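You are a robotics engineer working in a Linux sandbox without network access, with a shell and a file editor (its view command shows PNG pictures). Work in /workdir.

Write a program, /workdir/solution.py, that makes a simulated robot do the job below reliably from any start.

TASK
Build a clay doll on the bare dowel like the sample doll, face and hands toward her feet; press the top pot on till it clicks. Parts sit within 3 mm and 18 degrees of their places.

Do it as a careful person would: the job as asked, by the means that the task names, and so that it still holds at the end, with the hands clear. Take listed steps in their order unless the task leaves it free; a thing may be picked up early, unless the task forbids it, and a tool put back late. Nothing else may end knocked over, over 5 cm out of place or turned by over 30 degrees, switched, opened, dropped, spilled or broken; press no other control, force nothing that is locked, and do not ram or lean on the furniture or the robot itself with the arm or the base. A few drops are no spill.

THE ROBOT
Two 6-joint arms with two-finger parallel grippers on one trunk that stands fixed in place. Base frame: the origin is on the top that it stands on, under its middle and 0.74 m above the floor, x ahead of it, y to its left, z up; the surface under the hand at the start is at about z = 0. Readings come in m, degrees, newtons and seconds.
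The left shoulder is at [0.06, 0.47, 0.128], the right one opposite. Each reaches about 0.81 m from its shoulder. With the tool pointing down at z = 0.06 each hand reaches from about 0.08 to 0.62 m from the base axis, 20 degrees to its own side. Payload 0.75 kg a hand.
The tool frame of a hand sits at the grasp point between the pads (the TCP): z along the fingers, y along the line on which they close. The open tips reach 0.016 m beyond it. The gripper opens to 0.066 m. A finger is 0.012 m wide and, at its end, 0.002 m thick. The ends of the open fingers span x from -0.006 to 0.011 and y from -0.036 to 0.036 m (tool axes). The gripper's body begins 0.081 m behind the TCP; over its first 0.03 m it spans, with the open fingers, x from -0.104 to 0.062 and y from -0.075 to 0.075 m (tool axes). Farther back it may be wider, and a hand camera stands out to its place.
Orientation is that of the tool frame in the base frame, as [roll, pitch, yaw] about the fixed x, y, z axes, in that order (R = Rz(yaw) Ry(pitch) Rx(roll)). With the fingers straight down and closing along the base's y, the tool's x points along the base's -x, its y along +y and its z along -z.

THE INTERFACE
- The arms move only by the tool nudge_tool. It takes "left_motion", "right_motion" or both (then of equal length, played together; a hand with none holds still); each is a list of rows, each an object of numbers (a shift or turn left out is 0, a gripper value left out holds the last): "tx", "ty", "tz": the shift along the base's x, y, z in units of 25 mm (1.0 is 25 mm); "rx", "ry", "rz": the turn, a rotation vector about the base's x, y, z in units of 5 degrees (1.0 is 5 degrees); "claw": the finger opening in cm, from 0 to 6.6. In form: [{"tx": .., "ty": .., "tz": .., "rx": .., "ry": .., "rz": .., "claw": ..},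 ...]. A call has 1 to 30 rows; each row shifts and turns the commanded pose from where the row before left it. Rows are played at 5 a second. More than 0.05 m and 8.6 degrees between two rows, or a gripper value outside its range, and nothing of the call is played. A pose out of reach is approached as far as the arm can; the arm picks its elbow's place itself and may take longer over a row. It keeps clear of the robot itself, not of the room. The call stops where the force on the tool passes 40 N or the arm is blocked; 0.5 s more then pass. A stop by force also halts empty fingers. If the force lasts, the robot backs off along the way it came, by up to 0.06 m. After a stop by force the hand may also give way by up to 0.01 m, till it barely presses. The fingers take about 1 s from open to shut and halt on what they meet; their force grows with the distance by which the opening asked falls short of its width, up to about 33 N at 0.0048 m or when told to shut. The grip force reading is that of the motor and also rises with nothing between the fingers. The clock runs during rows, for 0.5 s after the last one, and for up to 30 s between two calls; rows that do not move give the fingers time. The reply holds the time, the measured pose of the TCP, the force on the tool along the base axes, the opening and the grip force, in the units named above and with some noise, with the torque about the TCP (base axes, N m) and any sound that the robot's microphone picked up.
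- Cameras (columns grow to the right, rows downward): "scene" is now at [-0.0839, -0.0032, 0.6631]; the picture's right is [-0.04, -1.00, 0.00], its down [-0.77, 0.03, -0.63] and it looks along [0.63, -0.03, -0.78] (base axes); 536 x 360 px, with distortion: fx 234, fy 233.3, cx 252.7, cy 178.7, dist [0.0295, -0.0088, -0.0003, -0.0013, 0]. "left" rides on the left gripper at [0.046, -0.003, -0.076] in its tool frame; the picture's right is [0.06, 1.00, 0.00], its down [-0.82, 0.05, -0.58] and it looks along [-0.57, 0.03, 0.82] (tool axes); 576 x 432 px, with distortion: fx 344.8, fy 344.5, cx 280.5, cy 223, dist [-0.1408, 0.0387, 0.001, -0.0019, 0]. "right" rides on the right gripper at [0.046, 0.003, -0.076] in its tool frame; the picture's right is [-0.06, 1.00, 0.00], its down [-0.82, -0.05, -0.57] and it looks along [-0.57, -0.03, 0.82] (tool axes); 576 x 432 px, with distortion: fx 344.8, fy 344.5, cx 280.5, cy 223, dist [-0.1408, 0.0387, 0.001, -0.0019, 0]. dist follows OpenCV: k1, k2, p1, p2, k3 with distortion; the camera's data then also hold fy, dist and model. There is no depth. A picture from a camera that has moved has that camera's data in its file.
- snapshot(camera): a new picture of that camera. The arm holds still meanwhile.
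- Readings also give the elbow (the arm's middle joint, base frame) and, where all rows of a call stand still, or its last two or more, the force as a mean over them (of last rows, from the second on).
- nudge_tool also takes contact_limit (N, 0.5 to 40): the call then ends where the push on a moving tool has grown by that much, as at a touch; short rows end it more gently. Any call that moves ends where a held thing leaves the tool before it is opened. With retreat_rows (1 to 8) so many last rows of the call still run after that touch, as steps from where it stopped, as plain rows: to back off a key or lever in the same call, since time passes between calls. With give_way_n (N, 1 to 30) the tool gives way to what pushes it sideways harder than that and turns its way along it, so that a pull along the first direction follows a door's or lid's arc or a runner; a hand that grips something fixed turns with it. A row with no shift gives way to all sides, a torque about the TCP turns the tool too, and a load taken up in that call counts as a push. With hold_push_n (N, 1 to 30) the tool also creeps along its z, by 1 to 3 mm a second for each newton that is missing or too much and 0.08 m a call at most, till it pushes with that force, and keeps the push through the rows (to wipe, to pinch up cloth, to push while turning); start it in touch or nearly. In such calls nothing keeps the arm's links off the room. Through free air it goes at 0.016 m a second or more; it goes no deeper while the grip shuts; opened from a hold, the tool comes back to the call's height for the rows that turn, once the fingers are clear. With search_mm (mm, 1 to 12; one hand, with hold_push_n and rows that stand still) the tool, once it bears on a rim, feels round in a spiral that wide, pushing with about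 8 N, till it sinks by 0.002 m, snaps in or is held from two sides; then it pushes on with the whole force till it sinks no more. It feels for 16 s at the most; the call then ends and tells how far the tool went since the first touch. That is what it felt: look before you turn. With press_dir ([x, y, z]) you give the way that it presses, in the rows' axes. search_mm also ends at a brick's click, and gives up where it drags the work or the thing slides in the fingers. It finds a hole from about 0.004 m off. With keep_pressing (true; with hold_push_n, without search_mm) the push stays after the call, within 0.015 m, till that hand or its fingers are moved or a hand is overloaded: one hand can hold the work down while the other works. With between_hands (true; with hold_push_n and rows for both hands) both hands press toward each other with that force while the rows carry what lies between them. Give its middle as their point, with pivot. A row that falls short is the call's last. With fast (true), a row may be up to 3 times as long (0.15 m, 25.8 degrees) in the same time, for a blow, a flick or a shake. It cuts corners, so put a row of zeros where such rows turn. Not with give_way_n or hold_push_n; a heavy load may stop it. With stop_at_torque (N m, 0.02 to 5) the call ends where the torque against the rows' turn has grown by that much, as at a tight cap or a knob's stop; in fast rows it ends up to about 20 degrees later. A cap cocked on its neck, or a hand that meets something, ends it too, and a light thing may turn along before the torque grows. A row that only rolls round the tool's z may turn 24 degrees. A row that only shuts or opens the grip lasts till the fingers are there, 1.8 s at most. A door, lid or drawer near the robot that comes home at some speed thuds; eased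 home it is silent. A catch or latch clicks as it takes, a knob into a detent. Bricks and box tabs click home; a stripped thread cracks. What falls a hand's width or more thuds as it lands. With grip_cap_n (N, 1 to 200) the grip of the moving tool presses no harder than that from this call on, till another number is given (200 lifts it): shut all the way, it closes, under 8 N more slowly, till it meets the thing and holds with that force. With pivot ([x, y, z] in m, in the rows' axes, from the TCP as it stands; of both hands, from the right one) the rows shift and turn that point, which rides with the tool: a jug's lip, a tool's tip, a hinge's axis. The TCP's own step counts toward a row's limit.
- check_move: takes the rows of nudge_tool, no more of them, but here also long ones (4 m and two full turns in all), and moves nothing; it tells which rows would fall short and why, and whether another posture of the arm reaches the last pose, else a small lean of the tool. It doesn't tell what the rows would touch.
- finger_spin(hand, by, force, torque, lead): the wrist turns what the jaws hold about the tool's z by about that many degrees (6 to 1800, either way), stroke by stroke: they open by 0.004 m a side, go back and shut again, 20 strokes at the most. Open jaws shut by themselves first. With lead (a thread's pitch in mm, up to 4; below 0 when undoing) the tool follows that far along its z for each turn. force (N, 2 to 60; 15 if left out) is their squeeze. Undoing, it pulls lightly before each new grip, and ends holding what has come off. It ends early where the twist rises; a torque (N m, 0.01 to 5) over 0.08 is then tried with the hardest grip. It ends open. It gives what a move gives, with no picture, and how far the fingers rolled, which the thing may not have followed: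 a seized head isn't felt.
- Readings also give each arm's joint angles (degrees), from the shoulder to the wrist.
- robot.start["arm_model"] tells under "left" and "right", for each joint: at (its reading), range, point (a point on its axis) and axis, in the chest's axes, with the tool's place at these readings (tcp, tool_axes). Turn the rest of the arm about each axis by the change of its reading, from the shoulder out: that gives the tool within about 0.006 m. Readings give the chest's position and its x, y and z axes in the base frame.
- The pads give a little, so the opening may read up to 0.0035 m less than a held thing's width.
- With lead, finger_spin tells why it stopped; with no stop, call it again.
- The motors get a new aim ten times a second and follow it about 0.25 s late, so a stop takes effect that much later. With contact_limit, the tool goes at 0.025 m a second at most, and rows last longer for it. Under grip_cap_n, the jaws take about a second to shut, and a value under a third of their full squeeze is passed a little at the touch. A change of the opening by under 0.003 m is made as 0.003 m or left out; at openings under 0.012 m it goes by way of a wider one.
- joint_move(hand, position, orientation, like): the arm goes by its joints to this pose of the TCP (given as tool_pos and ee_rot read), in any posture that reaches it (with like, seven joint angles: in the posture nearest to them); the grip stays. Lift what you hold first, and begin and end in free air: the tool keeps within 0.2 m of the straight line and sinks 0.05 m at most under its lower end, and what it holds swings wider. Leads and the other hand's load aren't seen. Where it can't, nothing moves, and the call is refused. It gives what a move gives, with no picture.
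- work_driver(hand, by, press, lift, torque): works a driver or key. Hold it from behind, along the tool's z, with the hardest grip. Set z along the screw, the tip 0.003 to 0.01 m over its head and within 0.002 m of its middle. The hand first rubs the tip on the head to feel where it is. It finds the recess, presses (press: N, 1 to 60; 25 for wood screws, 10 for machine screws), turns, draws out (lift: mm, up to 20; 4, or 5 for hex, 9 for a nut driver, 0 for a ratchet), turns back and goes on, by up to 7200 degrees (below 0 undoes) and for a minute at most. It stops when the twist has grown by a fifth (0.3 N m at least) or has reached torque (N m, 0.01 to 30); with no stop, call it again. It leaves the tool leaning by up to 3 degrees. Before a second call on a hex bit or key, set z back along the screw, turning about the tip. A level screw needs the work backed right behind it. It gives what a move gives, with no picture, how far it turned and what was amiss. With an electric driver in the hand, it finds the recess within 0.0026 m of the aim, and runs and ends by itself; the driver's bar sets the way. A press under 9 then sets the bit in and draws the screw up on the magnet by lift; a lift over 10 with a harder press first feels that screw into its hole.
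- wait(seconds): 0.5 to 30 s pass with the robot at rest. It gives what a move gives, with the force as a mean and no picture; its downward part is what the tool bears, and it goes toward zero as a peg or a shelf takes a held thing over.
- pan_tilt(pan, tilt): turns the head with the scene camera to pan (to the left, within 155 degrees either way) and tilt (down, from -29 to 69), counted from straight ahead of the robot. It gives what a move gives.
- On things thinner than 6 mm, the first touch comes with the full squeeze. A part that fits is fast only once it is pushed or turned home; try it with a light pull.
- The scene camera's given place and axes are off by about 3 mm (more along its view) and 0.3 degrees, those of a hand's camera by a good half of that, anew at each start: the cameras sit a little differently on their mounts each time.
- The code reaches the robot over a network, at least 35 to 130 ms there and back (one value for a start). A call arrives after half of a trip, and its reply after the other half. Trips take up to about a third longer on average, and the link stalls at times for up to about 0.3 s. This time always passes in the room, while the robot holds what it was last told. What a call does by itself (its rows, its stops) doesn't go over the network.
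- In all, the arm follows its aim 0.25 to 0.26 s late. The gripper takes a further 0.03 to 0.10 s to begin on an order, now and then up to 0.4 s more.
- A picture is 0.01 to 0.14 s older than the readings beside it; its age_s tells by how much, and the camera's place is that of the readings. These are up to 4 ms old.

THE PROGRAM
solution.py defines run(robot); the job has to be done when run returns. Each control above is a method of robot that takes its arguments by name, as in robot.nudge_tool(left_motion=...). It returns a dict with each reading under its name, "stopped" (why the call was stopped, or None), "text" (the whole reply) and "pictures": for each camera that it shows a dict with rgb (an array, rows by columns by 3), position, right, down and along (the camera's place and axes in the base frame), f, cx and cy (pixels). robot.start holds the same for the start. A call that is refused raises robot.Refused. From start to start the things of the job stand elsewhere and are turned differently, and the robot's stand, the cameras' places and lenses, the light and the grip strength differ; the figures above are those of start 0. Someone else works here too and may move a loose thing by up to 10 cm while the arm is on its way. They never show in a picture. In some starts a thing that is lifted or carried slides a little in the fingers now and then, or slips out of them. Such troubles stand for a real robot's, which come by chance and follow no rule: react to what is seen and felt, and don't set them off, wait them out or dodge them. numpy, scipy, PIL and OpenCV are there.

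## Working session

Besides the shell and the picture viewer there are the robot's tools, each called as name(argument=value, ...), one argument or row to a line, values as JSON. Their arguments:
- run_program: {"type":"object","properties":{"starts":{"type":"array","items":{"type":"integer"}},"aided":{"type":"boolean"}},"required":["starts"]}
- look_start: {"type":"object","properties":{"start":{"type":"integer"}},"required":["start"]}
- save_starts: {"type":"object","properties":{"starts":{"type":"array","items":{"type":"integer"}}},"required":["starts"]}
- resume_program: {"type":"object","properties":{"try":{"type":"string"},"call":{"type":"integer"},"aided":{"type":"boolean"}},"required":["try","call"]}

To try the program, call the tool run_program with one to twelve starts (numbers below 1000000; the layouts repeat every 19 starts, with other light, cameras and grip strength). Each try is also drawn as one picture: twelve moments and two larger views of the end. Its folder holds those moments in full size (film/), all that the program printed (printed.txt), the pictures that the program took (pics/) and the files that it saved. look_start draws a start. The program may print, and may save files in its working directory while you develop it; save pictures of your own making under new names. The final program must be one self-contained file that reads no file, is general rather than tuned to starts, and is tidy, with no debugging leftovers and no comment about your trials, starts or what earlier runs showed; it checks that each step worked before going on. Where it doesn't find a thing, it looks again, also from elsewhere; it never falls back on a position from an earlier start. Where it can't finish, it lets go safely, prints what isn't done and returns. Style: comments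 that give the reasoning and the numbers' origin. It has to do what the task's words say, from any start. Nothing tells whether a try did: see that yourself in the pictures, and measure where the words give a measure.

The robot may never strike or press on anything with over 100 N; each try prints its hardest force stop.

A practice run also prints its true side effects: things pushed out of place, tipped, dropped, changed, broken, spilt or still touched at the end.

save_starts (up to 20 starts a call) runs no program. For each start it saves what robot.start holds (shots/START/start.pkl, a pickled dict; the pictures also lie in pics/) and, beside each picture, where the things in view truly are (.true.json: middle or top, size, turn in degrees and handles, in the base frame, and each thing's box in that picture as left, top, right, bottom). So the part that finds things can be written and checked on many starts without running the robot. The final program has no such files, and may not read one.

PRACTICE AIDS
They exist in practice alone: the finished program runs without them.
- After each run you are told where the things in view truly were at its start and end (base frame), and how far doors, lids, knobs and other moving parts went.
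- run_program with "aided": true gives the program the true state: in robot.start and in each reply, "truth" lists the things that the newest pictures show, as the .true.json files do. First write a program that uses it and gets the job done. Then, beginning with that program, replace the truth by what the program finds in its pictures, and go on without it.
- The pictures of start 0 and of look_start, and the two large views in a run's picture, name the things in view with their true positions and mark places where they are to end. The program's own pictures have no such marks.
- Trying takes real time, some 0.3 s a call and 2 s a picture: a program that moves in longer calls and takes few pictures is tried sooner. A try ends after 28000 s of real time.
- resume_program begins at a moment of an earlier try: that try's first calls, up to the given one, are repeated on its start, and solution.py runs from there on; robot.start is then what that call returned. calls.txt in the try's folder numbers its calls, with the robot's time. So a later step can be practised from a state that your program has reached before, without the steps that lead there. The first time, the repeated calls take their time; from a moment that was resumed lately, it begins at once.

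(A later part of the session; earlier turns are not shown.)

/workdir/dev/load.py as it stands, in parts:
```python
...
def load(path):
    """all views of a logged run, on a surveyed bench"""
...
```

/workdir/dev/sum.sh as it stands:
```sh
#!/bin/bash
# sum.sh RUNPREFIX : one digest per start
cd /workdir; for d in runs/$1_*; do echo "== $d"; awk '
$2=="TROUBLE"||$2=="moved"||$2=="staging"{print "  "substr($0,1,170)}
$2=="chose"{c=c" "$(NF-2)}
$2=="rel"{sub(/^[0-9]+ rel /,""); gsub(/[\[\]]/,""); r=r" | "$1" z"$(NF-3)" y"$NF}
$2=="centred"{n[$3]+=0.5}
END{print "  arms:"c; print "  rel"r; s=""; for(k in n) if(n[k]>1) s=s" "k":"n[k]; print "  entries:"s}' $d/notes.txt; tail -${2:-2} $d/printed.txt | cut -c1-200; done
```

```bash
cd /workdir && dev/sum.sh 023 1; grep -E "bodice|feet|calib" runs/023_start16/notes.txt | grep -v -E "fits|stock|down" | cut -c1-190
```

```text
== runs/023_start15
  arms: right right right right left right right right
  rel | skirt z1.4 y-1.3 | frill z1.5 y6.0 | bodice z0.1 y0.5 | necklace z0.4 y-0.6 | head z-0.4 y-0.4 | pad z-0.0 y14.4 | large z39.1 y-3.6 | large z0.2 y23.5 | small z2.7 y22.2 | small z1.2 y4.9
  entries: pad:3
calls 563 cpu 49
== runs/023_start16
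  arms: right right right right left right right right
  rel | skirt z1.5 y3.4 | frill z1.0 y9.7 | bodice z-0.1 y4.3 | necklace z0.6 y6.8 | head z-0.4 y-1.2 | pad z0.0 y7.0 | large z37.8 y-18.4 | large z-0.5 y0.2 | small z2.2 y11.3 | small z1.4 y15.2
  entries:
calls 502 cpu 47
== runs/023_start3
  483 TROUBLE small pot the right arm was stopped: stopped in row 2 (right hand): the force on the tool passed its limit at 40 N (the readings are from after the stop); the
  arms: right right right right right right right right
  rel | skirt z0.8 y2.7 | frill z0.9 y-1.0 | bodice z-0.4 y1.7 | necklace z-0.2 y-8.5 | head z-0.1 y-0.2 | pad z-0.0 y-3.0 | large z38.1 y-12.7 | large z-0.2 y28.9 | small z2.8 y1.7 | small z1.2 y-9.3
  entries:
calls 496 cpu 42
== runs/023_start9
  532 TROUBLE small pot the right arm was stopped: stopped in row 2 (right hand): the force on the tool passed its limit at 40 N (the readings are from after the stop); the
  arms: right right right right left right right right
  rel | skirt z1.2 y-0.1 | frill z1.1 y3.8 | bodice z-0.1 y2.7 | necklace z-0.0 y-3.7 | head z-0.4 y3.6 | pad z0.5 y9.0 | large z38.2 y-21.6 | large z0.2 y-14.7 | small z2.6 y2.5 | small z1.6 y-4.6
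  entries:
calls 545 cpu 48
23 calibrated right [81.8 88.1 81.4 64.5 85.8 81.2 62.3 64.6 77.2] [-1.6 -0.3 0.0 4.9 0.2 -2.1]
27 feet stand 0.98 [184.5 25.2 8.0] tilt 0.1 yaw 0 moved [0.1 -0.2 0.0 0.0 0.0 -0.4] TRUE [185.0 30.0 115.0] tilt 0 yaw 0
136 posed bodice 0.77 [369.9 -290.4 1.1] tilt 0.0 yaw -149 moved [-0.3 0.4 1.1 0.0 0.0 0.1] TRUE [365.0 -289.0 18.0] tilt 0 yaw -149
136 chose bodice right 50.00 -59.03
140 near bodice 0.74 [369.8 -290.8 1.6] tilt 0.0 yaw -149 moved [-0.1 -0.4 0.5 -0.0 0.0 0.1] TRUE [365.0 -289.0 18.0] tilt 0 yaw -149
142 near bodice 0.75 [370.1 -290.9 1.5] tilt 0.0 yaw -149 moved [0.2 -0.5 0.4 -0.0 0.0 -0.3] TRUE [365.0 -289.0 18.0] tilt 0 yaw -149
145 at bodice [0.1 -0.1 -0.1 -0.1 -0.1 0.0]
146 gripped bodice 40.60
148 held bodice 0.68 [369.8 -289.0 26.9] tilt 1.2 yaw -149 moved [-0.9 0.2 -0.3 -0.9 -0.0 0.3] TRUE [365.0 -287.0 43.0] tilt 1 yaw -149
151 held bodice 0.66 [186.6 29.8 248.3] tilt 1.3 yaw -0 moved [-0.8 -0.3 0.0 0.3 -0.0 -0.2] TRUE [194.0 35.0 266.0] tilt 1 yaw 0
153 held bodice 0.65 [208.2 33.6 243.2] tilt 0.2 yaw 0 moved [-0.9 -0.3 -0.0 0.1 -0.0 -0.1] TRUE [216.0 38.0 261.0] tilt 1 yaw 0
155 held bodice 0.64 [157.2 29.7 240.4] tilt 0.4 yaw -0 moved [-0.8 -0.4 -0.0 0.5 -0.0 -0.1] TRUE [165.0 34.0 258.0] tilt 1 yaw 0
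158 held bodice 0.63 [182.0 28.9 235.0] tilt 0.1 yaw 0 moved [-0.8 -0.3 -0.2 0.2 -0.0 -0.1] TRUE [190.0 34.0 253.0] tilt 1 yaw 1
159 centred bodice 0.49 9.38 0.07
161 centred bodice 0.49 1.62 0.15
164 held bodice 0.63 [181.9 29.1 214.6] tilt 0.3 yaw -0 moved [-0.9 -0.1 -0.1 -0.1 -0.0 -0.0] TRUE [190.0 34.0 233.0] tilt 1 yaw 0
164 entered bodice [-0.4 0.1 -8.3] -0.27 0.29
177 feet stand 0.99 [183.1 28.6 9.3] tilt 0.0 yaw -4 moved [0.1 -0.1 -0.4 0.0 0.0 -4.1] TRUE [183.0 34.0 115.0] tilt 0 yaw -4
179 placed bodice 0.84 [183.3 29.3 87.5] tilt 0.2 yaw 0 moved [0.3 0.2 -0.2 -0.1 0.2 19.3] TRUE [190.0 34.0 105.0] tilt 0 yaw 0
179 rel bodice [0.3 0.2 -0.1 -0.1 0.2 4.3]
243 calibrated left [85.6 73.6 75.4] [0.3 -0.0 -0.2 -0.5 -1.2 0.4]
285 feet stand 1.00 [183.0 28.8 9.4] tilt 0.0 yaw -4 moved [0.1 -0.1 -0.3 0.0 0.0 0.3] TRUE [183.0 34.0 115.0] tilt 0 yaw -4
```

```bash
cd /workdir && for s in 9 3; do echo == $s; grep -E "press|TROUBLE|rel (large|small)" runs/023_start$s/notes.txt | cut -c1-130; done
```

```text
== 9
416 rel large pot [-0.2 -0.1 38.2 -2.0 -1.6 -21.6]
424 pressing large pot right 60.00 0.52 [-0.8 0.7 0.0] 205.99
425 pressed large pot 206.60 -1.24 [5.0 10.0 5.7] [-0.2 1.2] 0.00
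426 pressed large pot 206.39 1.02 [1.8 3.7 2.6] [-0.0 0.3] 0.00
427 pressed large pot 206.24 4.09 [-2.4 -6.2 -1.4] [-0.9 -1.5] 0.00
428 pressed large pot 206.15 7.23 [-3.1 -8.0 0.0] [-0.8 -1.4] 0.00
429 pressed large pot 205.74 10.40 [-2.8 -9.0 1.8] [-0.5 1.0] 0.00
430 pressed large pot 205.58 13.36 [0.8 1.4 9.4] [-0.0 2.3] 0.00
431 pressed large pot 205.39 16.46 [0.0 0.5 10.2] [-0.0 2.3] 0.00
432 pressed large pot 202.23 19.53 [1.9 5.3 13.6] [-0.1 1.5] 0.00
433 pressed large pot 196.77 20.72 [2.9 5.5 13.5] [-0.8 0.6] 0.00
434 pressed large pot 192.28 20.42 [3.5 5.4 13.2] [-0.9 -0.1] 0.00
435 pressed large pot 187.88 20.75 [2.8 3.7 14.4] [-0.5 0.7] 0.00
436 pressed large pot 183.66 21.13 [1.8 2.6 13.1] [-0.5 0.6] 0.00
437 pressed large pot 177.60 21.63 [3.1 4.9 14.1] [-0.3 0.5] 0.00
438 pressed large pot 171.72 20.95 [4.0 5.7 13.7] [-0.3 0.2] 0.00
439 pressed large pot 170.49 20.39 [0.2 0.4 11.4] [-0.3 0.8] 0.00
440 pressed large pot 168.51 22.79 [0.2 1.2 12.0] [-0.5 0.2] 0.00
441 pressed large pot 167.86 24.73 [2.4 2.8 18.0] [-0.4 0.8] 0.00
442 pressed large pot 167.75 27.51 [-0.9 -2.1 16.4] [-0.3 0.8] 0.00
451 rel large pot [0.1 -0.0 0.2 -1.4 -0.2 -14.7]
504 rel small pot [-0.0 0.5 2.6 0.1 -0.2 2.5]
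513 pressing small pot right 66.00 0.17 [-0.1 -0.0 0.0] 202.50
514 pressed small pot 202.43 -2.11 [4.9 10.8 6.9] [1.1 1.9] 0.00
515 pressed small pot 202.84 0.61 [-3.2 -7.0 -2.5] [-0.2 -1.7] 0.00
516 pressed small pot 202.69 4.25 [-3.7 -11.3 -4.2] [0.1 0.1] 0.00
517 pressed small pot 201.84 7.51 [-1.6 -5.2 5.0] [-0.1 0.2] 0.00
518 pressed small pot 201.93 10.30 [-1.8 -4.9 6.9] [-0.1 0.9] 0.00
519 pressed small pot 201.91 13.71 [-4.0 -9.1 5.0] [0.5 2.2] 0.00
520 pressed small pot 201.52 17.03 [-2.2 -3.7 8.9] [1.6 2.6] 0.00
521 pressed small pot 199.85 20.11 [3.4 5.4 17.5] [1.7 0.5] 0.00
522 pressed small pot 199.69 22.34 [-1.9 -5.7 12.1] [1.6 0.1] 0.00
523 pressed small pot 199.66 25.59 [-1.4 -6.2 13.6] [1.5 0.1] 0.00
524 pressed small pot 199.70 28.92 [-2.6 -7.3 14.7] [1.3 0.1] 0.00
525 pressed small pot 199.56 32.29 [0.8 -1.8 23.4] [1.6 0.6] 0.00
526 pressed small pot 199.58 35.55 [-1.9 -8.1 18.5] [1.5 0.4] 0.00
527 pressed small pot 199.51 38.91 [2.8 0.7 26.4] [1.5 0.5] 0.00
528 pressed small pot 199.49 42.21 [6.7 8.1 34.7] [1.6 0.9] 0.00
529 pressed small pot 199.39 45.55 [6.3 8.3 35.3] [1.6 0.9] 0.00
530 pressed small pot 199.38 48.82 [3.4 2.9 34.0] [1.3 0.9] 0.00
531 pressed small pot 199.37 52.00 [4.5 5.6 38.0] [1.2 0.9] 0.00
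532 TROUBLE small pot the right arm was stopped: stopped in row 2 (right hand): the force on the tool passed its limit at 40 N (th
543 rel small pot [0.1 0.1 1.6 -0.2 -0.3 -4.6]
== 3
381 rel large pot [-0.4 -0.4 38.1 -1.6 -0.7 -12.7]
389 pressing large pot right 73.00 0.09 [0.3 0.1 0.0] 206.35
390 pressed large pot 206.27 -0.20 [4.5 9.9 4.1] [-0.8 -0.2] 0.00
391 pressed large pot 206.12 0.80 [0.1 -1.7 0.2] [-1.7 -1.5] 0.00
392 pressed large pot 205.98 4.84 [-1.9 -6.3 -2.4] [-1.3 -1.9] 0.00
393 pressed large pot 205.78 8.88 [-2.0 -5.7 1.2] [-1.2 -1.7] 0.00
394 pressed large pot 205.88 12.86 [-1.7 -4.5 4.9] [-1.3 -1.1] 0.00
395 pressed large pot 205.14 17.10 [-1.2 -4.8 3.6] [-0.3 2.2] 0.00
396 pressed large pot 204.88 20.59 [1.5 6.3 15.4] [-0.6 2.4] 0.00
397 pressed large pot 203.63 24.50 [-0.6 -2.2 12.8] [-1.4 -2.6] 0.00
398 pressed large pot 201.54 27.60 [0.9 0.9 16.5] [-0.9 -1.4] 0.00
399 pressed large pot 197.52 30.01 [2.1 3.2 17.3] [-0.5 0.7] 0.00
400 pressed large pot 191.65 30.81 [1.4 0.2 14.2] [-1.0 -0.8] 0.00
401 pressed large pot 185.91 30.07 [1.8 3.7 16.1] [-1.1 -1.2] 0.00
402 pressed large pot 179.98 29.45 [1.8 4.9 15.9] [-1.1 -1.2] 0.00
403 pressed large pot 175.38 28.68 [2.0 3.2 17.8] [-1.2 -1.0] 0.00
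404 pressed large pot 169.85 29.01 [1.5 3.3 15.8] [-1.0 -0.4] 0.00
405 pressed large pot 167.64 28.58 [2.0 3.8 18.7] [-1.1 -0.6] 0.00
406 pressed large pot 167.62 30.90 [-0.4 -3.2 16.8] [-1.0 -0.7] 0.00
415 rel large pot [0.0 -0.5 -0.2 -1.9 -0.1 28.9]
459 rel small pot [-0.1 0.3 2.8 0.3 -0.6 1.7]
468 pressing small pot right 73.00 0.63 [-0.3 -0.1 0.0] 202.89
469 pressed small pot 202.76 -3.31 [2.7 7.5 6.0] [-1.4 0.3] 0.00
470 pressed small pot 202.72 0.72 [-1.3 -3.8 1.0] [-2.6 -2.8] 0.00
471 pressed small pot 202.63 4.84 [-3.5 -7.4 0.8] [-2.4 -2.0] 0.00
472 pressed small pot 202.58 8.90 [-1.1 -1.6 7.2] [-1.5 -0.3] 0.00
473 pressed small pot 201.22 12.99 [-0.7 -5.2 7.4] [-0.8 -0.3] 0.00
474 pressed small pot 201.31 15.98 [0.2 1.4 16.1] [-0.3 1.4] 0.00
475 pressed small pot 201.22 20.17 [-1.6 -5.4 10.3] [-0.4 1.1] 0.00
476 pressed small pot 200.20 24.21 [1.0 1.0 18.9] [-0.8 -0.4] 0.00
477 pressed small pot 200.08 27.48 [-0.1 -0.1 22.1] [-0.6 -0.6] 0.00
478 pressed small pot 200.04 31.50 [0.7 2.0 25.5] [-0.4 -0.5] 0.00
479 pressed small pot 199.95 35.59 [1.6 -0.6 24.9] [-0.4 -0.6] 0.00
480 pressed small pot 199.82 39.63 [-1.5 -3.6 25.0] [-0.4 -0.7] 0.00
481 pressed small pot 199.75 43.65 [1.3 -0.1 32.2] [-0.1 -0.1] 0.00
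482 pressed small pot 199.73 47.71 [0.6 -0.4 35.8] [-0.1 -0.0] 0.00
483 TROUBLE small pot the right arm was stopped: stopped in row 2 (right hand): the force on the tool passed its limit at 40 N (th
494 rel small pot [0.1 0.2 1.2 0.0 -0.5 -9.3]
```

```bash
cd /workdir && python3 - <<'E'
import pickle
for s in (9,3,15,16):
    L=pickle.load(open(f'runs/023_start{s}/log.pkl','rb'))
    print(s,[(k,l,d.get('right_contact_force')) for k,(n,a,d) in enumerate(L) for l in d.get('text','').splitlines() if 'heard' in l])
L=pickle.load(open('runs/023_start16/log.pkl','rb')); last=None
for k,(n,a,d) in enumerate(L):
    T={t['name']:t for t in d.get('truth') or []}
    if k>170 and 'doll bodice' in T:
        y=T['doll bodice']['yaw']
        if y!=last: print(k,n,y,T.get('doll stand',{}).get('yaw')); last=y
E
grep -E "press|rel (small)" runs/023_start15/notes.txt | grep small | cut -c1-130;  grep -E "press|rel (small)" runs/023_start16/notes.txt | grep small | cut -c1-130; sed -n '/^2[0-9][0-9] /p' runs/023_start16/notes.txt | grep -E "chose|down|rel|entered|calib" | cut -c1-150
```

```text
9 [(535, 'heard: snap', [-5.6, -13.0, -9.2])]
3 [(486, 'heard: snap', [-4.2, -9.2, -6.8])]
15 [(552, 'heard: snap', [1.2, 4.6, 23.8])]
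16 [(491, 'heard: snap', [2.3, 5.2, 17.7])]
171 nudge_tool 90.0 86.0
211 nudge_tool 23.0 86.0
213 nudge_tool 24.0 86.0
216 nudge_tool 25.0 86.0
219 nudge_tool 24.0 86.0
275 nudge_tool 25.0 86.0
535 rel small pot [-0.1 0.4 2.7 0.2 -0.1 22.2]
541 pressing small pot right 66.00 0.29 [-0.0 -0.1 0.0] 202.63
542 pressed small pot 202.98 -2.24 [4.1 9.4 5.1] [0.0 0.6] 0.00
543 pressed small pot 203.21 0.90 [-1.6 -4.6 0.1] [-1.0 -1.4] 0.00
544 pressed small pot 203.95 4.47 [-4.6 -10.6 -5.1] [-0.4 -0.6] 0.00
545 pressed small pot 203.05 8.39 [-3.8 -9.3 5.0] [1.0 2.0] 0.00
546 pressed small pot 202.63 11.17 [1.6 5.6 12.4] [0.2 0.6] 0.00
547 pressed small pot 202.63 14.29 [0.4 0.5 9.5] [0.1 0.3] 0.00
548 pressed small pot 202.42 17.69 [-3.5 -4.0 8.2] [-0.1 -0.5] 0.00
549 pressed small pot 202.33 20.96 [-2.3 -5.2 10.1] [-0.2 -0.6] 0.00
550 pressed small pot 202.14 24.31 [-3.1 -6.5 12.6] [0.5 0.1] 0.00
551 pressed small pot 201.75 27.59 [1.7 3.3 22.2] [1.4 1.4] 0.00
552 pressed small pot 201.25 30.71 [1.2 4.6 23.8] [0.3 0.7] 1.00
561 rel small pot [0.4 0.3 1.2 -0.1 -0.1 4.9]
473 rel small pot [-0.1 0.3 2.2 0.1 -0.2 11.3]
482 pressing small pot right 66.00 1.08 [-0.1 -0.1 0.0] 202.17
483 pressed small pot 202.32 -2.07 [2.6 9.9 7.0] [0.4 2.0] 0.00
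484 pressed small pot 201.92 0.80 [2.1 3.4 5.5] [0.3 1.4] 0.00
485 pressed small pot 202.40 4.11 [-0.6 -3.7 1.8] [-0.8 -1.5] 0.00
486 pressed small pot 202.32 8.09 [-2.2 -7.9 -2.1] [-0.3 0.5] 0.00
487 pressed small pot 201.93 11.65 [-0.2 -3.4 4.1] [-0.1 1.2] 0.00
488 pressed small pot 201.52 14.97 [2.4 5.8 14.4] [0.1 1.3] 0.00
489 pressed small pot 201.42 18.28 [0.7 1.9 15.1] [0.2 1.2] 0.00
490 pressed small pot 201.42 21.82 [1.7 7.9 18.6] [0.1 0.9] 0.00
491 pressed small pot 200.72 25.42 [2.3 5.2 17.7] [-0.1 0.6] 1.00
500 rel small pot [-0.1 0.2 1.4 0.4 -0.5 15.2]
212 entered necklace [0.3 -0.3 -6.8] 1.38 0.42
213 down necklace 181.17 [-1.3 -0.3 0.9] 0.84
214 down necklace 157.03 [-0.5 -0.6 1.3] 1.40
215 down necklace 133.29 [-0.8 -0.3 1.2] 2.23
216 down necklace 120.00 [0.1 -1.1 -0.5] 3.05
217 down necklace 112.00 [-0.4 0.8 2.3] 2.71
225 rel necklace [0.1 -0.0 0.6 -0.6 -0.3 6.8]
243 calibrated left [85.6 73.6 75.4] [0.3 -0.0 -0.2 -0.5 -1.2 0.4]
247 chose head left 73.00 -66.01
273 entered head [-1.5 0.1 -10.1] -0.33 0.27
274 down head 177.92 [-0.9 -0.7 0.4] -2.17
275 down head 153.29 [-0.3 0.2 1.3] -1.80
276 down head 129.58 [-0.2 -0.1 1.2] -0.48
277 down head 122.79 [-0.2 0.1 0.0] 0.79
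287 rel head [0.0 0.3 -0.4 -0.9 0.5 -1.2]
292 chose pad right 55.00 -167.38
```

```bash
cd /workdir && python3 - <<'E'
import pickle
L=pickle.load(open('runs/023_start16/log.pkl','rb'))
for k in range(176,214):
    n,a,d=L[k]; T={t['name']:t for t in d.get('truth') or []}
    print(k,n[:5],len(a.get('right_motion',[])),d.get('right_tool_pos'),d.get('right_ee_rot'),T.get('doll bodice',{}).get('yaw'),T.get('doll stand',{}).get('centre'))
for s,a,b in((9,510,540),(3,470,490),(15,548,556)):
    L=pickle.load(open(f'runs/023_start{s}/log.pkl','rb'))
    print([(k,t['foot_top_z'][0],t['centre'][2],t['tilt']) for k in range(a,b) for t in L[k][2].get('truth') or [] if t['name']=='small water pot'])
E
grep -E "necklace" runs/023_start16/notes.txt | head -8 | cut -c1-170
```

```text
176 nudge 11 [0.2978, -0.0312, 0.1211] [179.4, 29.8, -48.2] 90.0 [0.183, 0.034, 0.115]
177 snaps 0 None None 90.0 [0.183, 0.034, 0.115]
178 nudge 6 [0.23, 0.0029, 0.1628] [179.5, 29.9, -43.9] 90.0 [0.183, 0.034, 0.115]
179 snaps 0 None None 90.0 [0.183, 0.034, 0.115]
180 snaps 0 None None 90.0 [0.183, 0.034, 0.115]
181 nudge 8 [0.3424, -0.0289, 0.1019] [-179.2, 30.5, -68.0] 90.0 [0.183, 0.034, 0.115]
182 snaps 0 None None 90.0 [0.183, 0.034, 0.115]
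183 nudge 12 [0.2837, -0.0005, 0.1301] [-175.6, 19.5, -112.7] 90.0 [0.183, 0.034, 0.115]
184 snaps 0 None None 90.0 [0.183, 0.034, 0.115]
185 nudge 1 [0.2831, -0.0004, 0.1304] [-175.5, 19.6, -112.7] 90.0 [0.183, 0.034, 0.115]
186 nudge 9 [0.3018, 0.0385, 0.0851] [-176.7, 32.4, -87.3] 90.0 [0.183, 0.034, 0.115]
187 snaps 0 None None 90.0 [0.183, 0.034, 0.115]
188 nudge 4 [0.3013, 0.0389, 0.0596] [-176.7, 32.4, -86.8] 90.0 [0.183, 0.034, 0.115]
189 snaps 0 None None 90.0 [0.183, 0.034, 0.115]
190 nudge 8 [0.2993, 0.0523, 0.036] [-176.9, 32.5, -87.1] 90.0 [0.183, 0.034, 0.115]
191 nudge 5 [0.2985, 0.0607, 0.0257] [-177.3, 33.0, -87.9] 90.0 [0.183, 0.034, 0.115]
192 nudge 3 [0.2982, 0.0629, 0.0211] [-177.1, 32.6, -87.3] 90.0 [0.183, 0.034, 0.115]
193 nudge 1 [0.298, 0.0637, 0.0216] [-177.0, 32.8, -87.4] 90.0 [0.183, 0.034, 0.115]
194 nudge 7 [0.2971, 0.0617, 0.0388] [-176.9, 32.1, -86.7] 90.0 [0.183, 0.034, 0.115]
195 snaps 0 None None 90.0 [0.183, 0.034, 0.115]
196 nudge 21 [0.1875, 0.0374, 0.2644] [-175.0, 33.6, -91.9] 90.0 [0.183, 0.034, 0.115]
197 snaps 0 None None 90.0 [0.183, 0.034, 0.115]
198 nudge 5 [0.2082, 0.0373, 0.2572] [-175.9, 39.4, -91.7] 90.0 [0.183, 0.034, 0.115]
199 snaps 0 None None 90.0 [0.183, 0.034, 0.115]
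200 nudge 8 [0.1586, 0.0363, 0.2599] [-175.7, 40.0, -91.0] 90.0 [0.183, 0.034, 0.115]
201 snaps 0 None None 90.0 [0.183, 0.034, 0.115]
202 nudge 6 [0.181, 0.0349, 0.2591] [-175.9, 40.3, -91.6] 90.0 [0.183, 0.034, 0.115]
203 nudge 2 [0.1809, 0.034, 0.2513] [-175.7, 39.7, -91.3] 90.0 [0.183, 0.034, 0.115]
204 snaps 0 None None 90.0 [0.183, 0.034, 0.115]
205 nudge 2 [0.1816, 0.0338, 0.2497] [-175.7, 39.7, -91.3] 90.0 [0.183, 0.034, 0.115]
206 nudge 2 [0.1816, 0.034, 0.2487] [-175.7, 39.6, -91.3] 90.0 [0.183, 0.034, 0.115]
207 nudge 2 [0.1819, 0.0352, 0.2488] [-175.4, 40.0, -91.1] 90.0 [0.183, 0.034, 0.115]
208 nudge 2 [0.182, 0.0351, 0.2485] [-175.4, 40.0, -91.1] 90.0 [0.183, 0.034, 0.115]
209 nudge 4 [0.1817, 0.0347, 0.2448] [-175.7, 40.1, -91.1] 90.0 [0.183, 0.034, 0.115]
210 nudge 7 [0.182, 0.0349, 0.2372] [-175.8, 40.2, -91.4] 90.0 [0.183, 0.034, 0.115]
211 nudge 3 [0.1815, 0.0347, 0.2322] [-175.7, 39.4, -90.9] 23.0 [0.183, 0.034, 0.116]
212 snaps 0 None None 23.0 [0.183, 0.034, 0.116]
213 nudge 8 [0.1787, 0.0346, 0.2081] [-175.6, 39.7, -90.5] 24.0 [0.183, 0.034, 0.115]
[(510, 0.211, 0.224, 0), (511, 0.211, 0.224, 0), (512, 0.211, 0.224, 0), (513, 0.211, 0.224, 0), (514, 0.211, 0.223, 0), (515, 0.211, 0.224, 1), (516, 0.211, 0.224, 2), (517, 0.211, 0.224, 1), (518, 0.211, 0.223, 1), (519, 0.21, 0.224, 2), (520, 0.21, 0.224, 4), (521, 0.208, 0.223, 8), (522, 0.208, 0.223, 8), (523, 0.208, 0.223, 8), (524, 0.208, 0.223, 8), (525, 0.208, 0.223, 8), (526, 0.208, 0.223, 8), (527, 0.208, 0.223, 8), (528, 0.208, 0.223, 8), (529, 0.208, 0.222, 9), (530, 0.208, 0.222, 9), (531, 0.208, 0.222, 8), (532, 0.208, 0.222, 8), (533, 0.208, 0.222, 7), (534, 0.209, 0.224, 11), (535, 0.21, 0.222, 0), (536, 0.21, 0.222, 0), (537, 0.21, 0.222, 0), (538, 0.21, 0.222, 0), (539, 0.21, 0.222, 0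)]
[(470, 0.211, 0.224, 1), (471, 0.211, 0.223, 1), (472, 0.211, 0.224, 1), (473, 0.208, 0.223, 7), (474, 0.208, 0.223, 9), (475, 0.208, 0.223, 9), (476, 0.207, 0.222, 7), (477, 0.207, 0.222, 7), (478, 0.207, 0.222, 7), (479, 0.207, 0.222, 8), (480, 0.207, 0.222, 8), (481, 0.207, 0.222, 8), (482, 0.207, 0.222, 8), (483, 0.207, 0.222, 8), (484, 0.207, 0.222, 8), (485, 0.208, 0.225, 12), (486, 0.21, 0.222, 0), (487, 0.21, 0.222, 0), (488, 0.21, 0.222, 0), (489, 0.21, 0.222, 0)]
[(548, 0.211, 0.223, 1), (549, 0.211, 0.223, 0), (550, 0.211, 0.223, 0), (551, 0.21, 0.223, 3), (552, 0.209, 0.222, 1), (553, 0.21, 0.222, 0), (554, 0.21, 0.222, 0), (555, 0.21, 0.222, 0)]
184 posed necklace 0.82 [304.8 57.7 9.3] tilt 0.0 yaw 9 moved [-0.2 0.6 0.3 -0.0 -0.0 1.8] TRUE [305.0 62.0 14.0] tilt 0 yaw -12
184 chose necklace right 55.00 89.23
187 near necklace 0.65 [305.1 57.3 9.6] tilt 0.0 yaw 9 moved [0.2 -0.4 0.3 0.0 -0.0 -0.0] TRUE [305.0 62.0 14.0] tilt 0 yaw -12
189 near necklace 0.64 [305.2 57.3 9.6] tilt 0.0 yaw 9 moved [0.4 -0.4 0.3 0.0 -0.0 -0.2] TRUE [305.0 62.0 14.0] tilt 0 yaw -12
192 at necklace [0.3 0.1 0.4 -0.1 0.1 -0.0]
193 gripped necklace 23.60
195 fits necklace 0.61 [61.5 63.2 61.5] [0.3 0.1 -0.7 0.1 0.5 0.2]
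195 held necklace 0.61 [303.5 55.2 26.9] tilt 0.7 yaw 10 moved [0.0 0.1 -0.1 -0.3 0.0 0.3] TRUE [304.0 60.0 31.0] tilt 1 yaw -12
```

```bash
cd /workdir && python3 - <<'E'
import pickle
L=pickle.load(open('runs/023_start16/log.pkl','rb'))
for k in range(208,216):
    n,a,d=L[k]
    print(k,d.get('time'),d.get('right_contact_force'),[(t['name'].split()[1],t['centre'],t['yaw'],t['tilt']) for t in d.get('truth') or [] if t['name'] in('doll stand','doll skirt','doll frill','doll bodice','doll necklace')])
print(L[211][1]); print(L[210][1])
E
grep -E "^(20[4-9]|21[0-3]) " runs/023_start16/notes.txt | cut -c1-170
```

```text
208 323.6 [0.8, 2.7, 3.5] [('skirt', [0.183, 0.034, 0.042], -125.0, 0), ('frill', [0.183, 0.034, 0.073], -66.0, 0), ('bodice', [0.19, 0.034, 0.105], 90.0, 0), ('necklace', [0.185, 0.035, 0.236], 74.0, 0), ('stand', [0.183, 0.034, 0.115], 86.0, 0)]
209 324.9 [-0.1, 1.7, 3.0] [('skirt', [0.183, 0.034, 0.042], -125.0, 0), ('frill', [0.183, 0.034, 0.073], -66.0, 0), ('bodice', [0.19, 0.034, 0.105], 90.0, 0), ('necklace', [0.184, 0.035, 0.232], 74.0, 0), ('stand', [0.183, 0.034, 0.115], 86.0, 0)]
210 326.9 [0.0, 0.6, 4.1] [('skirt', [0.183, 0.034, 0.042], -125.0, 0), ('frill', [0.184, 0.034, 0.073], -66.0, 0), ('bodice', [0.19, 0.034, 0.105], 90.0, 0), ('necklace', [0.185, 0.035, 0.225], 74.0, 1), ('stand', [0.183, 0.034, 0.115], 86.0, 0)]
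211 328.0 [0.1, -0.6, 2.2] [('skirt', [0.184, 0.034, 0.042], -125.0, 0), ('frill', [0.184, 0.034, 0.073], -76.0, 0), ('bodice', [0.186, 0.029, 0.105], 23.0, 0), ('necklace', [0.184, 0.034, 0.22], 74.0, 1), ('stand', [0.183, 0.034, 0.116], 86.0, 0)]
212 None None [('skirt', [0.184, 0.034, 0.042], -125.0, 0), ('frill', [0.184, 0.034, 0.073], -76.0, 0), ('bodice', [0.186, 0.029, 0.105], 23.0, 0), ('necklace', [0.184, 0.034, 0.22], 74.0, 1), ('stand', [0.183, 0.034, 0.116], 86.0, 0)]
213 330.3 [0.2, 0.9, 2.8] [('skirt', [0.183, 0.034, 0.042], -125.0, 0), ('frill', [0.184, 0.034, 0.073], -75.0, 0), ('bodice', [0.186, 0.029, 0.105], 24.0, 0), ('necklace', [0.183, 0.034, 0.196], 74.0, 0), ('stand', [0.183, 0.034, 0.115], 86.0, 0)]
214 332.5 [-0.7, 1.0, 3.2] [('skirt', [0.183, 0.034, 0.042], -125.0, 0), ('frill', [0.184, 0.034, 0.073], -75.0, 0), ('bodice', [0.186, 0.029, 0.105], 24.0, 0), ('necklace', [0.183, 0.034, 0.172], 74.0, 0), ('stand', [0.183, 0.034, 0.115], 86.0, 0)]
215 334.4 [-0.7, 1.4, 4.2] [('skirt', [0.183, 0.034, 0.042], -125.0, 0), ('frill', [0.184, 0.034, 0.073], -75.0, 0), ('bodice', [0.186, 0.029, 0.105], 24.0, 0), ('necklace', [0.183, 0.034, 0.148], 75.0, 1), ('stand', [0.183, 0.034, 0.115], 86.0, 0)]
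{'right_motion': [{'tx': -0.02718934104980586, 'ty': -0.006576779711119363, 'tz': -0.07397249303697118, 'rx': -0.08688624901571959, 'ry': -0.008243715888842453, 'rz': 0.04210261751098235}, {'tx': -0.0024615156305285435, 'ty': -0.0037762614003122863, 'tz': -0.07419682150237916, 'rx': -0.023811666232786657, 'ry': 0.005488980798319926, 'rz': 0.004093079458552475}, {'tx': 0.0}]}
{'right_motion': [{'tx': -0.002113972099659911, 'ty': 8.565115025227499e-05, 'tz': -0.05340228484670084, 'rx': -0.00021601542551196817, 'ry': 0.0001989871320465709, 'rz': 0.004369679965393287}, {'tx': -0.0021197322369137517, 'ty': 8.574909633130012e-05, 'tz': -0.053398854423095665, 'rx': -0.00021236827823625505, 'ry': 0.00021628928562970247, 'rz': 0.004361934545043248}, {'tx': -0.002125436725298746, 'ty': 8.582390605083035e-05, 'tz': -0.05339543369277222, 'rx': -0.00020875904190164436, 'ry': 0.00023350546547391596, 'rz': 0.00435416381363334}, {'tx': -0.0021310849253086683, 'ty': 8.587568249396327e-05, 'tz': -0.053392022445099, 'rx': -0.0002051878710105331, 'ry': 0.0002506361501437053, 'rz': 0.004346365995675828}, {'tx': -0.0021366761779872956, 'ty': 8.590451837098279e-05, 'tz': -0.05338862048532844, 'rx': -0.00020165494201769104, 'ry': 0.0002676817710338688, 'rz': 0.004338539326775253}, {'tx': -0.0021422098078272, 'ty': 8.591049266093442e-05, 'tz': -0.05338522764273934, 'rx': -0.0001981604618630346, 'ry': 0.00028464271890700136, 'rz': 0.004330682053220775}, {'tx': 0.0}]}
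204 fits necklace 0.68 [67.0 67.2 67.4] [0.0 0.0 -0.1 0.2 0.1 0.2]
204 held necklace 0.68 [181.6 28.3 235.1] tilt 0.1 yaw 6 moved [0.0 0.0 -0.1 -0.0 0.0 0.1] TRUE [183.0 34.0 239.0] tilt 0 yaw -16
204 dowel stand 0.96 [182.5 29.1 9.9] tilt 0.0 yaw -4 moved [0.0 -0.0 0.9 -0.0 -0.0 0.0] TRUE [183.0 34.0 115.0] tilt 0 yaw -4
208 centred necklace 0.59 9.38 0.28
209 centred necklace 0.27 5.80 0.30
212 fits necklace 0.71 [72.6 73.1 71.6] [0.1 0.0 -0.1 -0.1 0.5 0.1]
212 held necklace 0.71 [182.9 28.9 216.1] tilt 0.4 yaw 6 moved [0.0 -0.0 -0.1 -0.0 0.0 -0.0] TRUE [184.0 34.0 220.0] tilt 1 yaw -16
212 entered necklace [0.3 -0.3 -6.8] 1.38 0.42
213 down necklace 181.17 [-1.3 -0.3 0.9] 0.84
```

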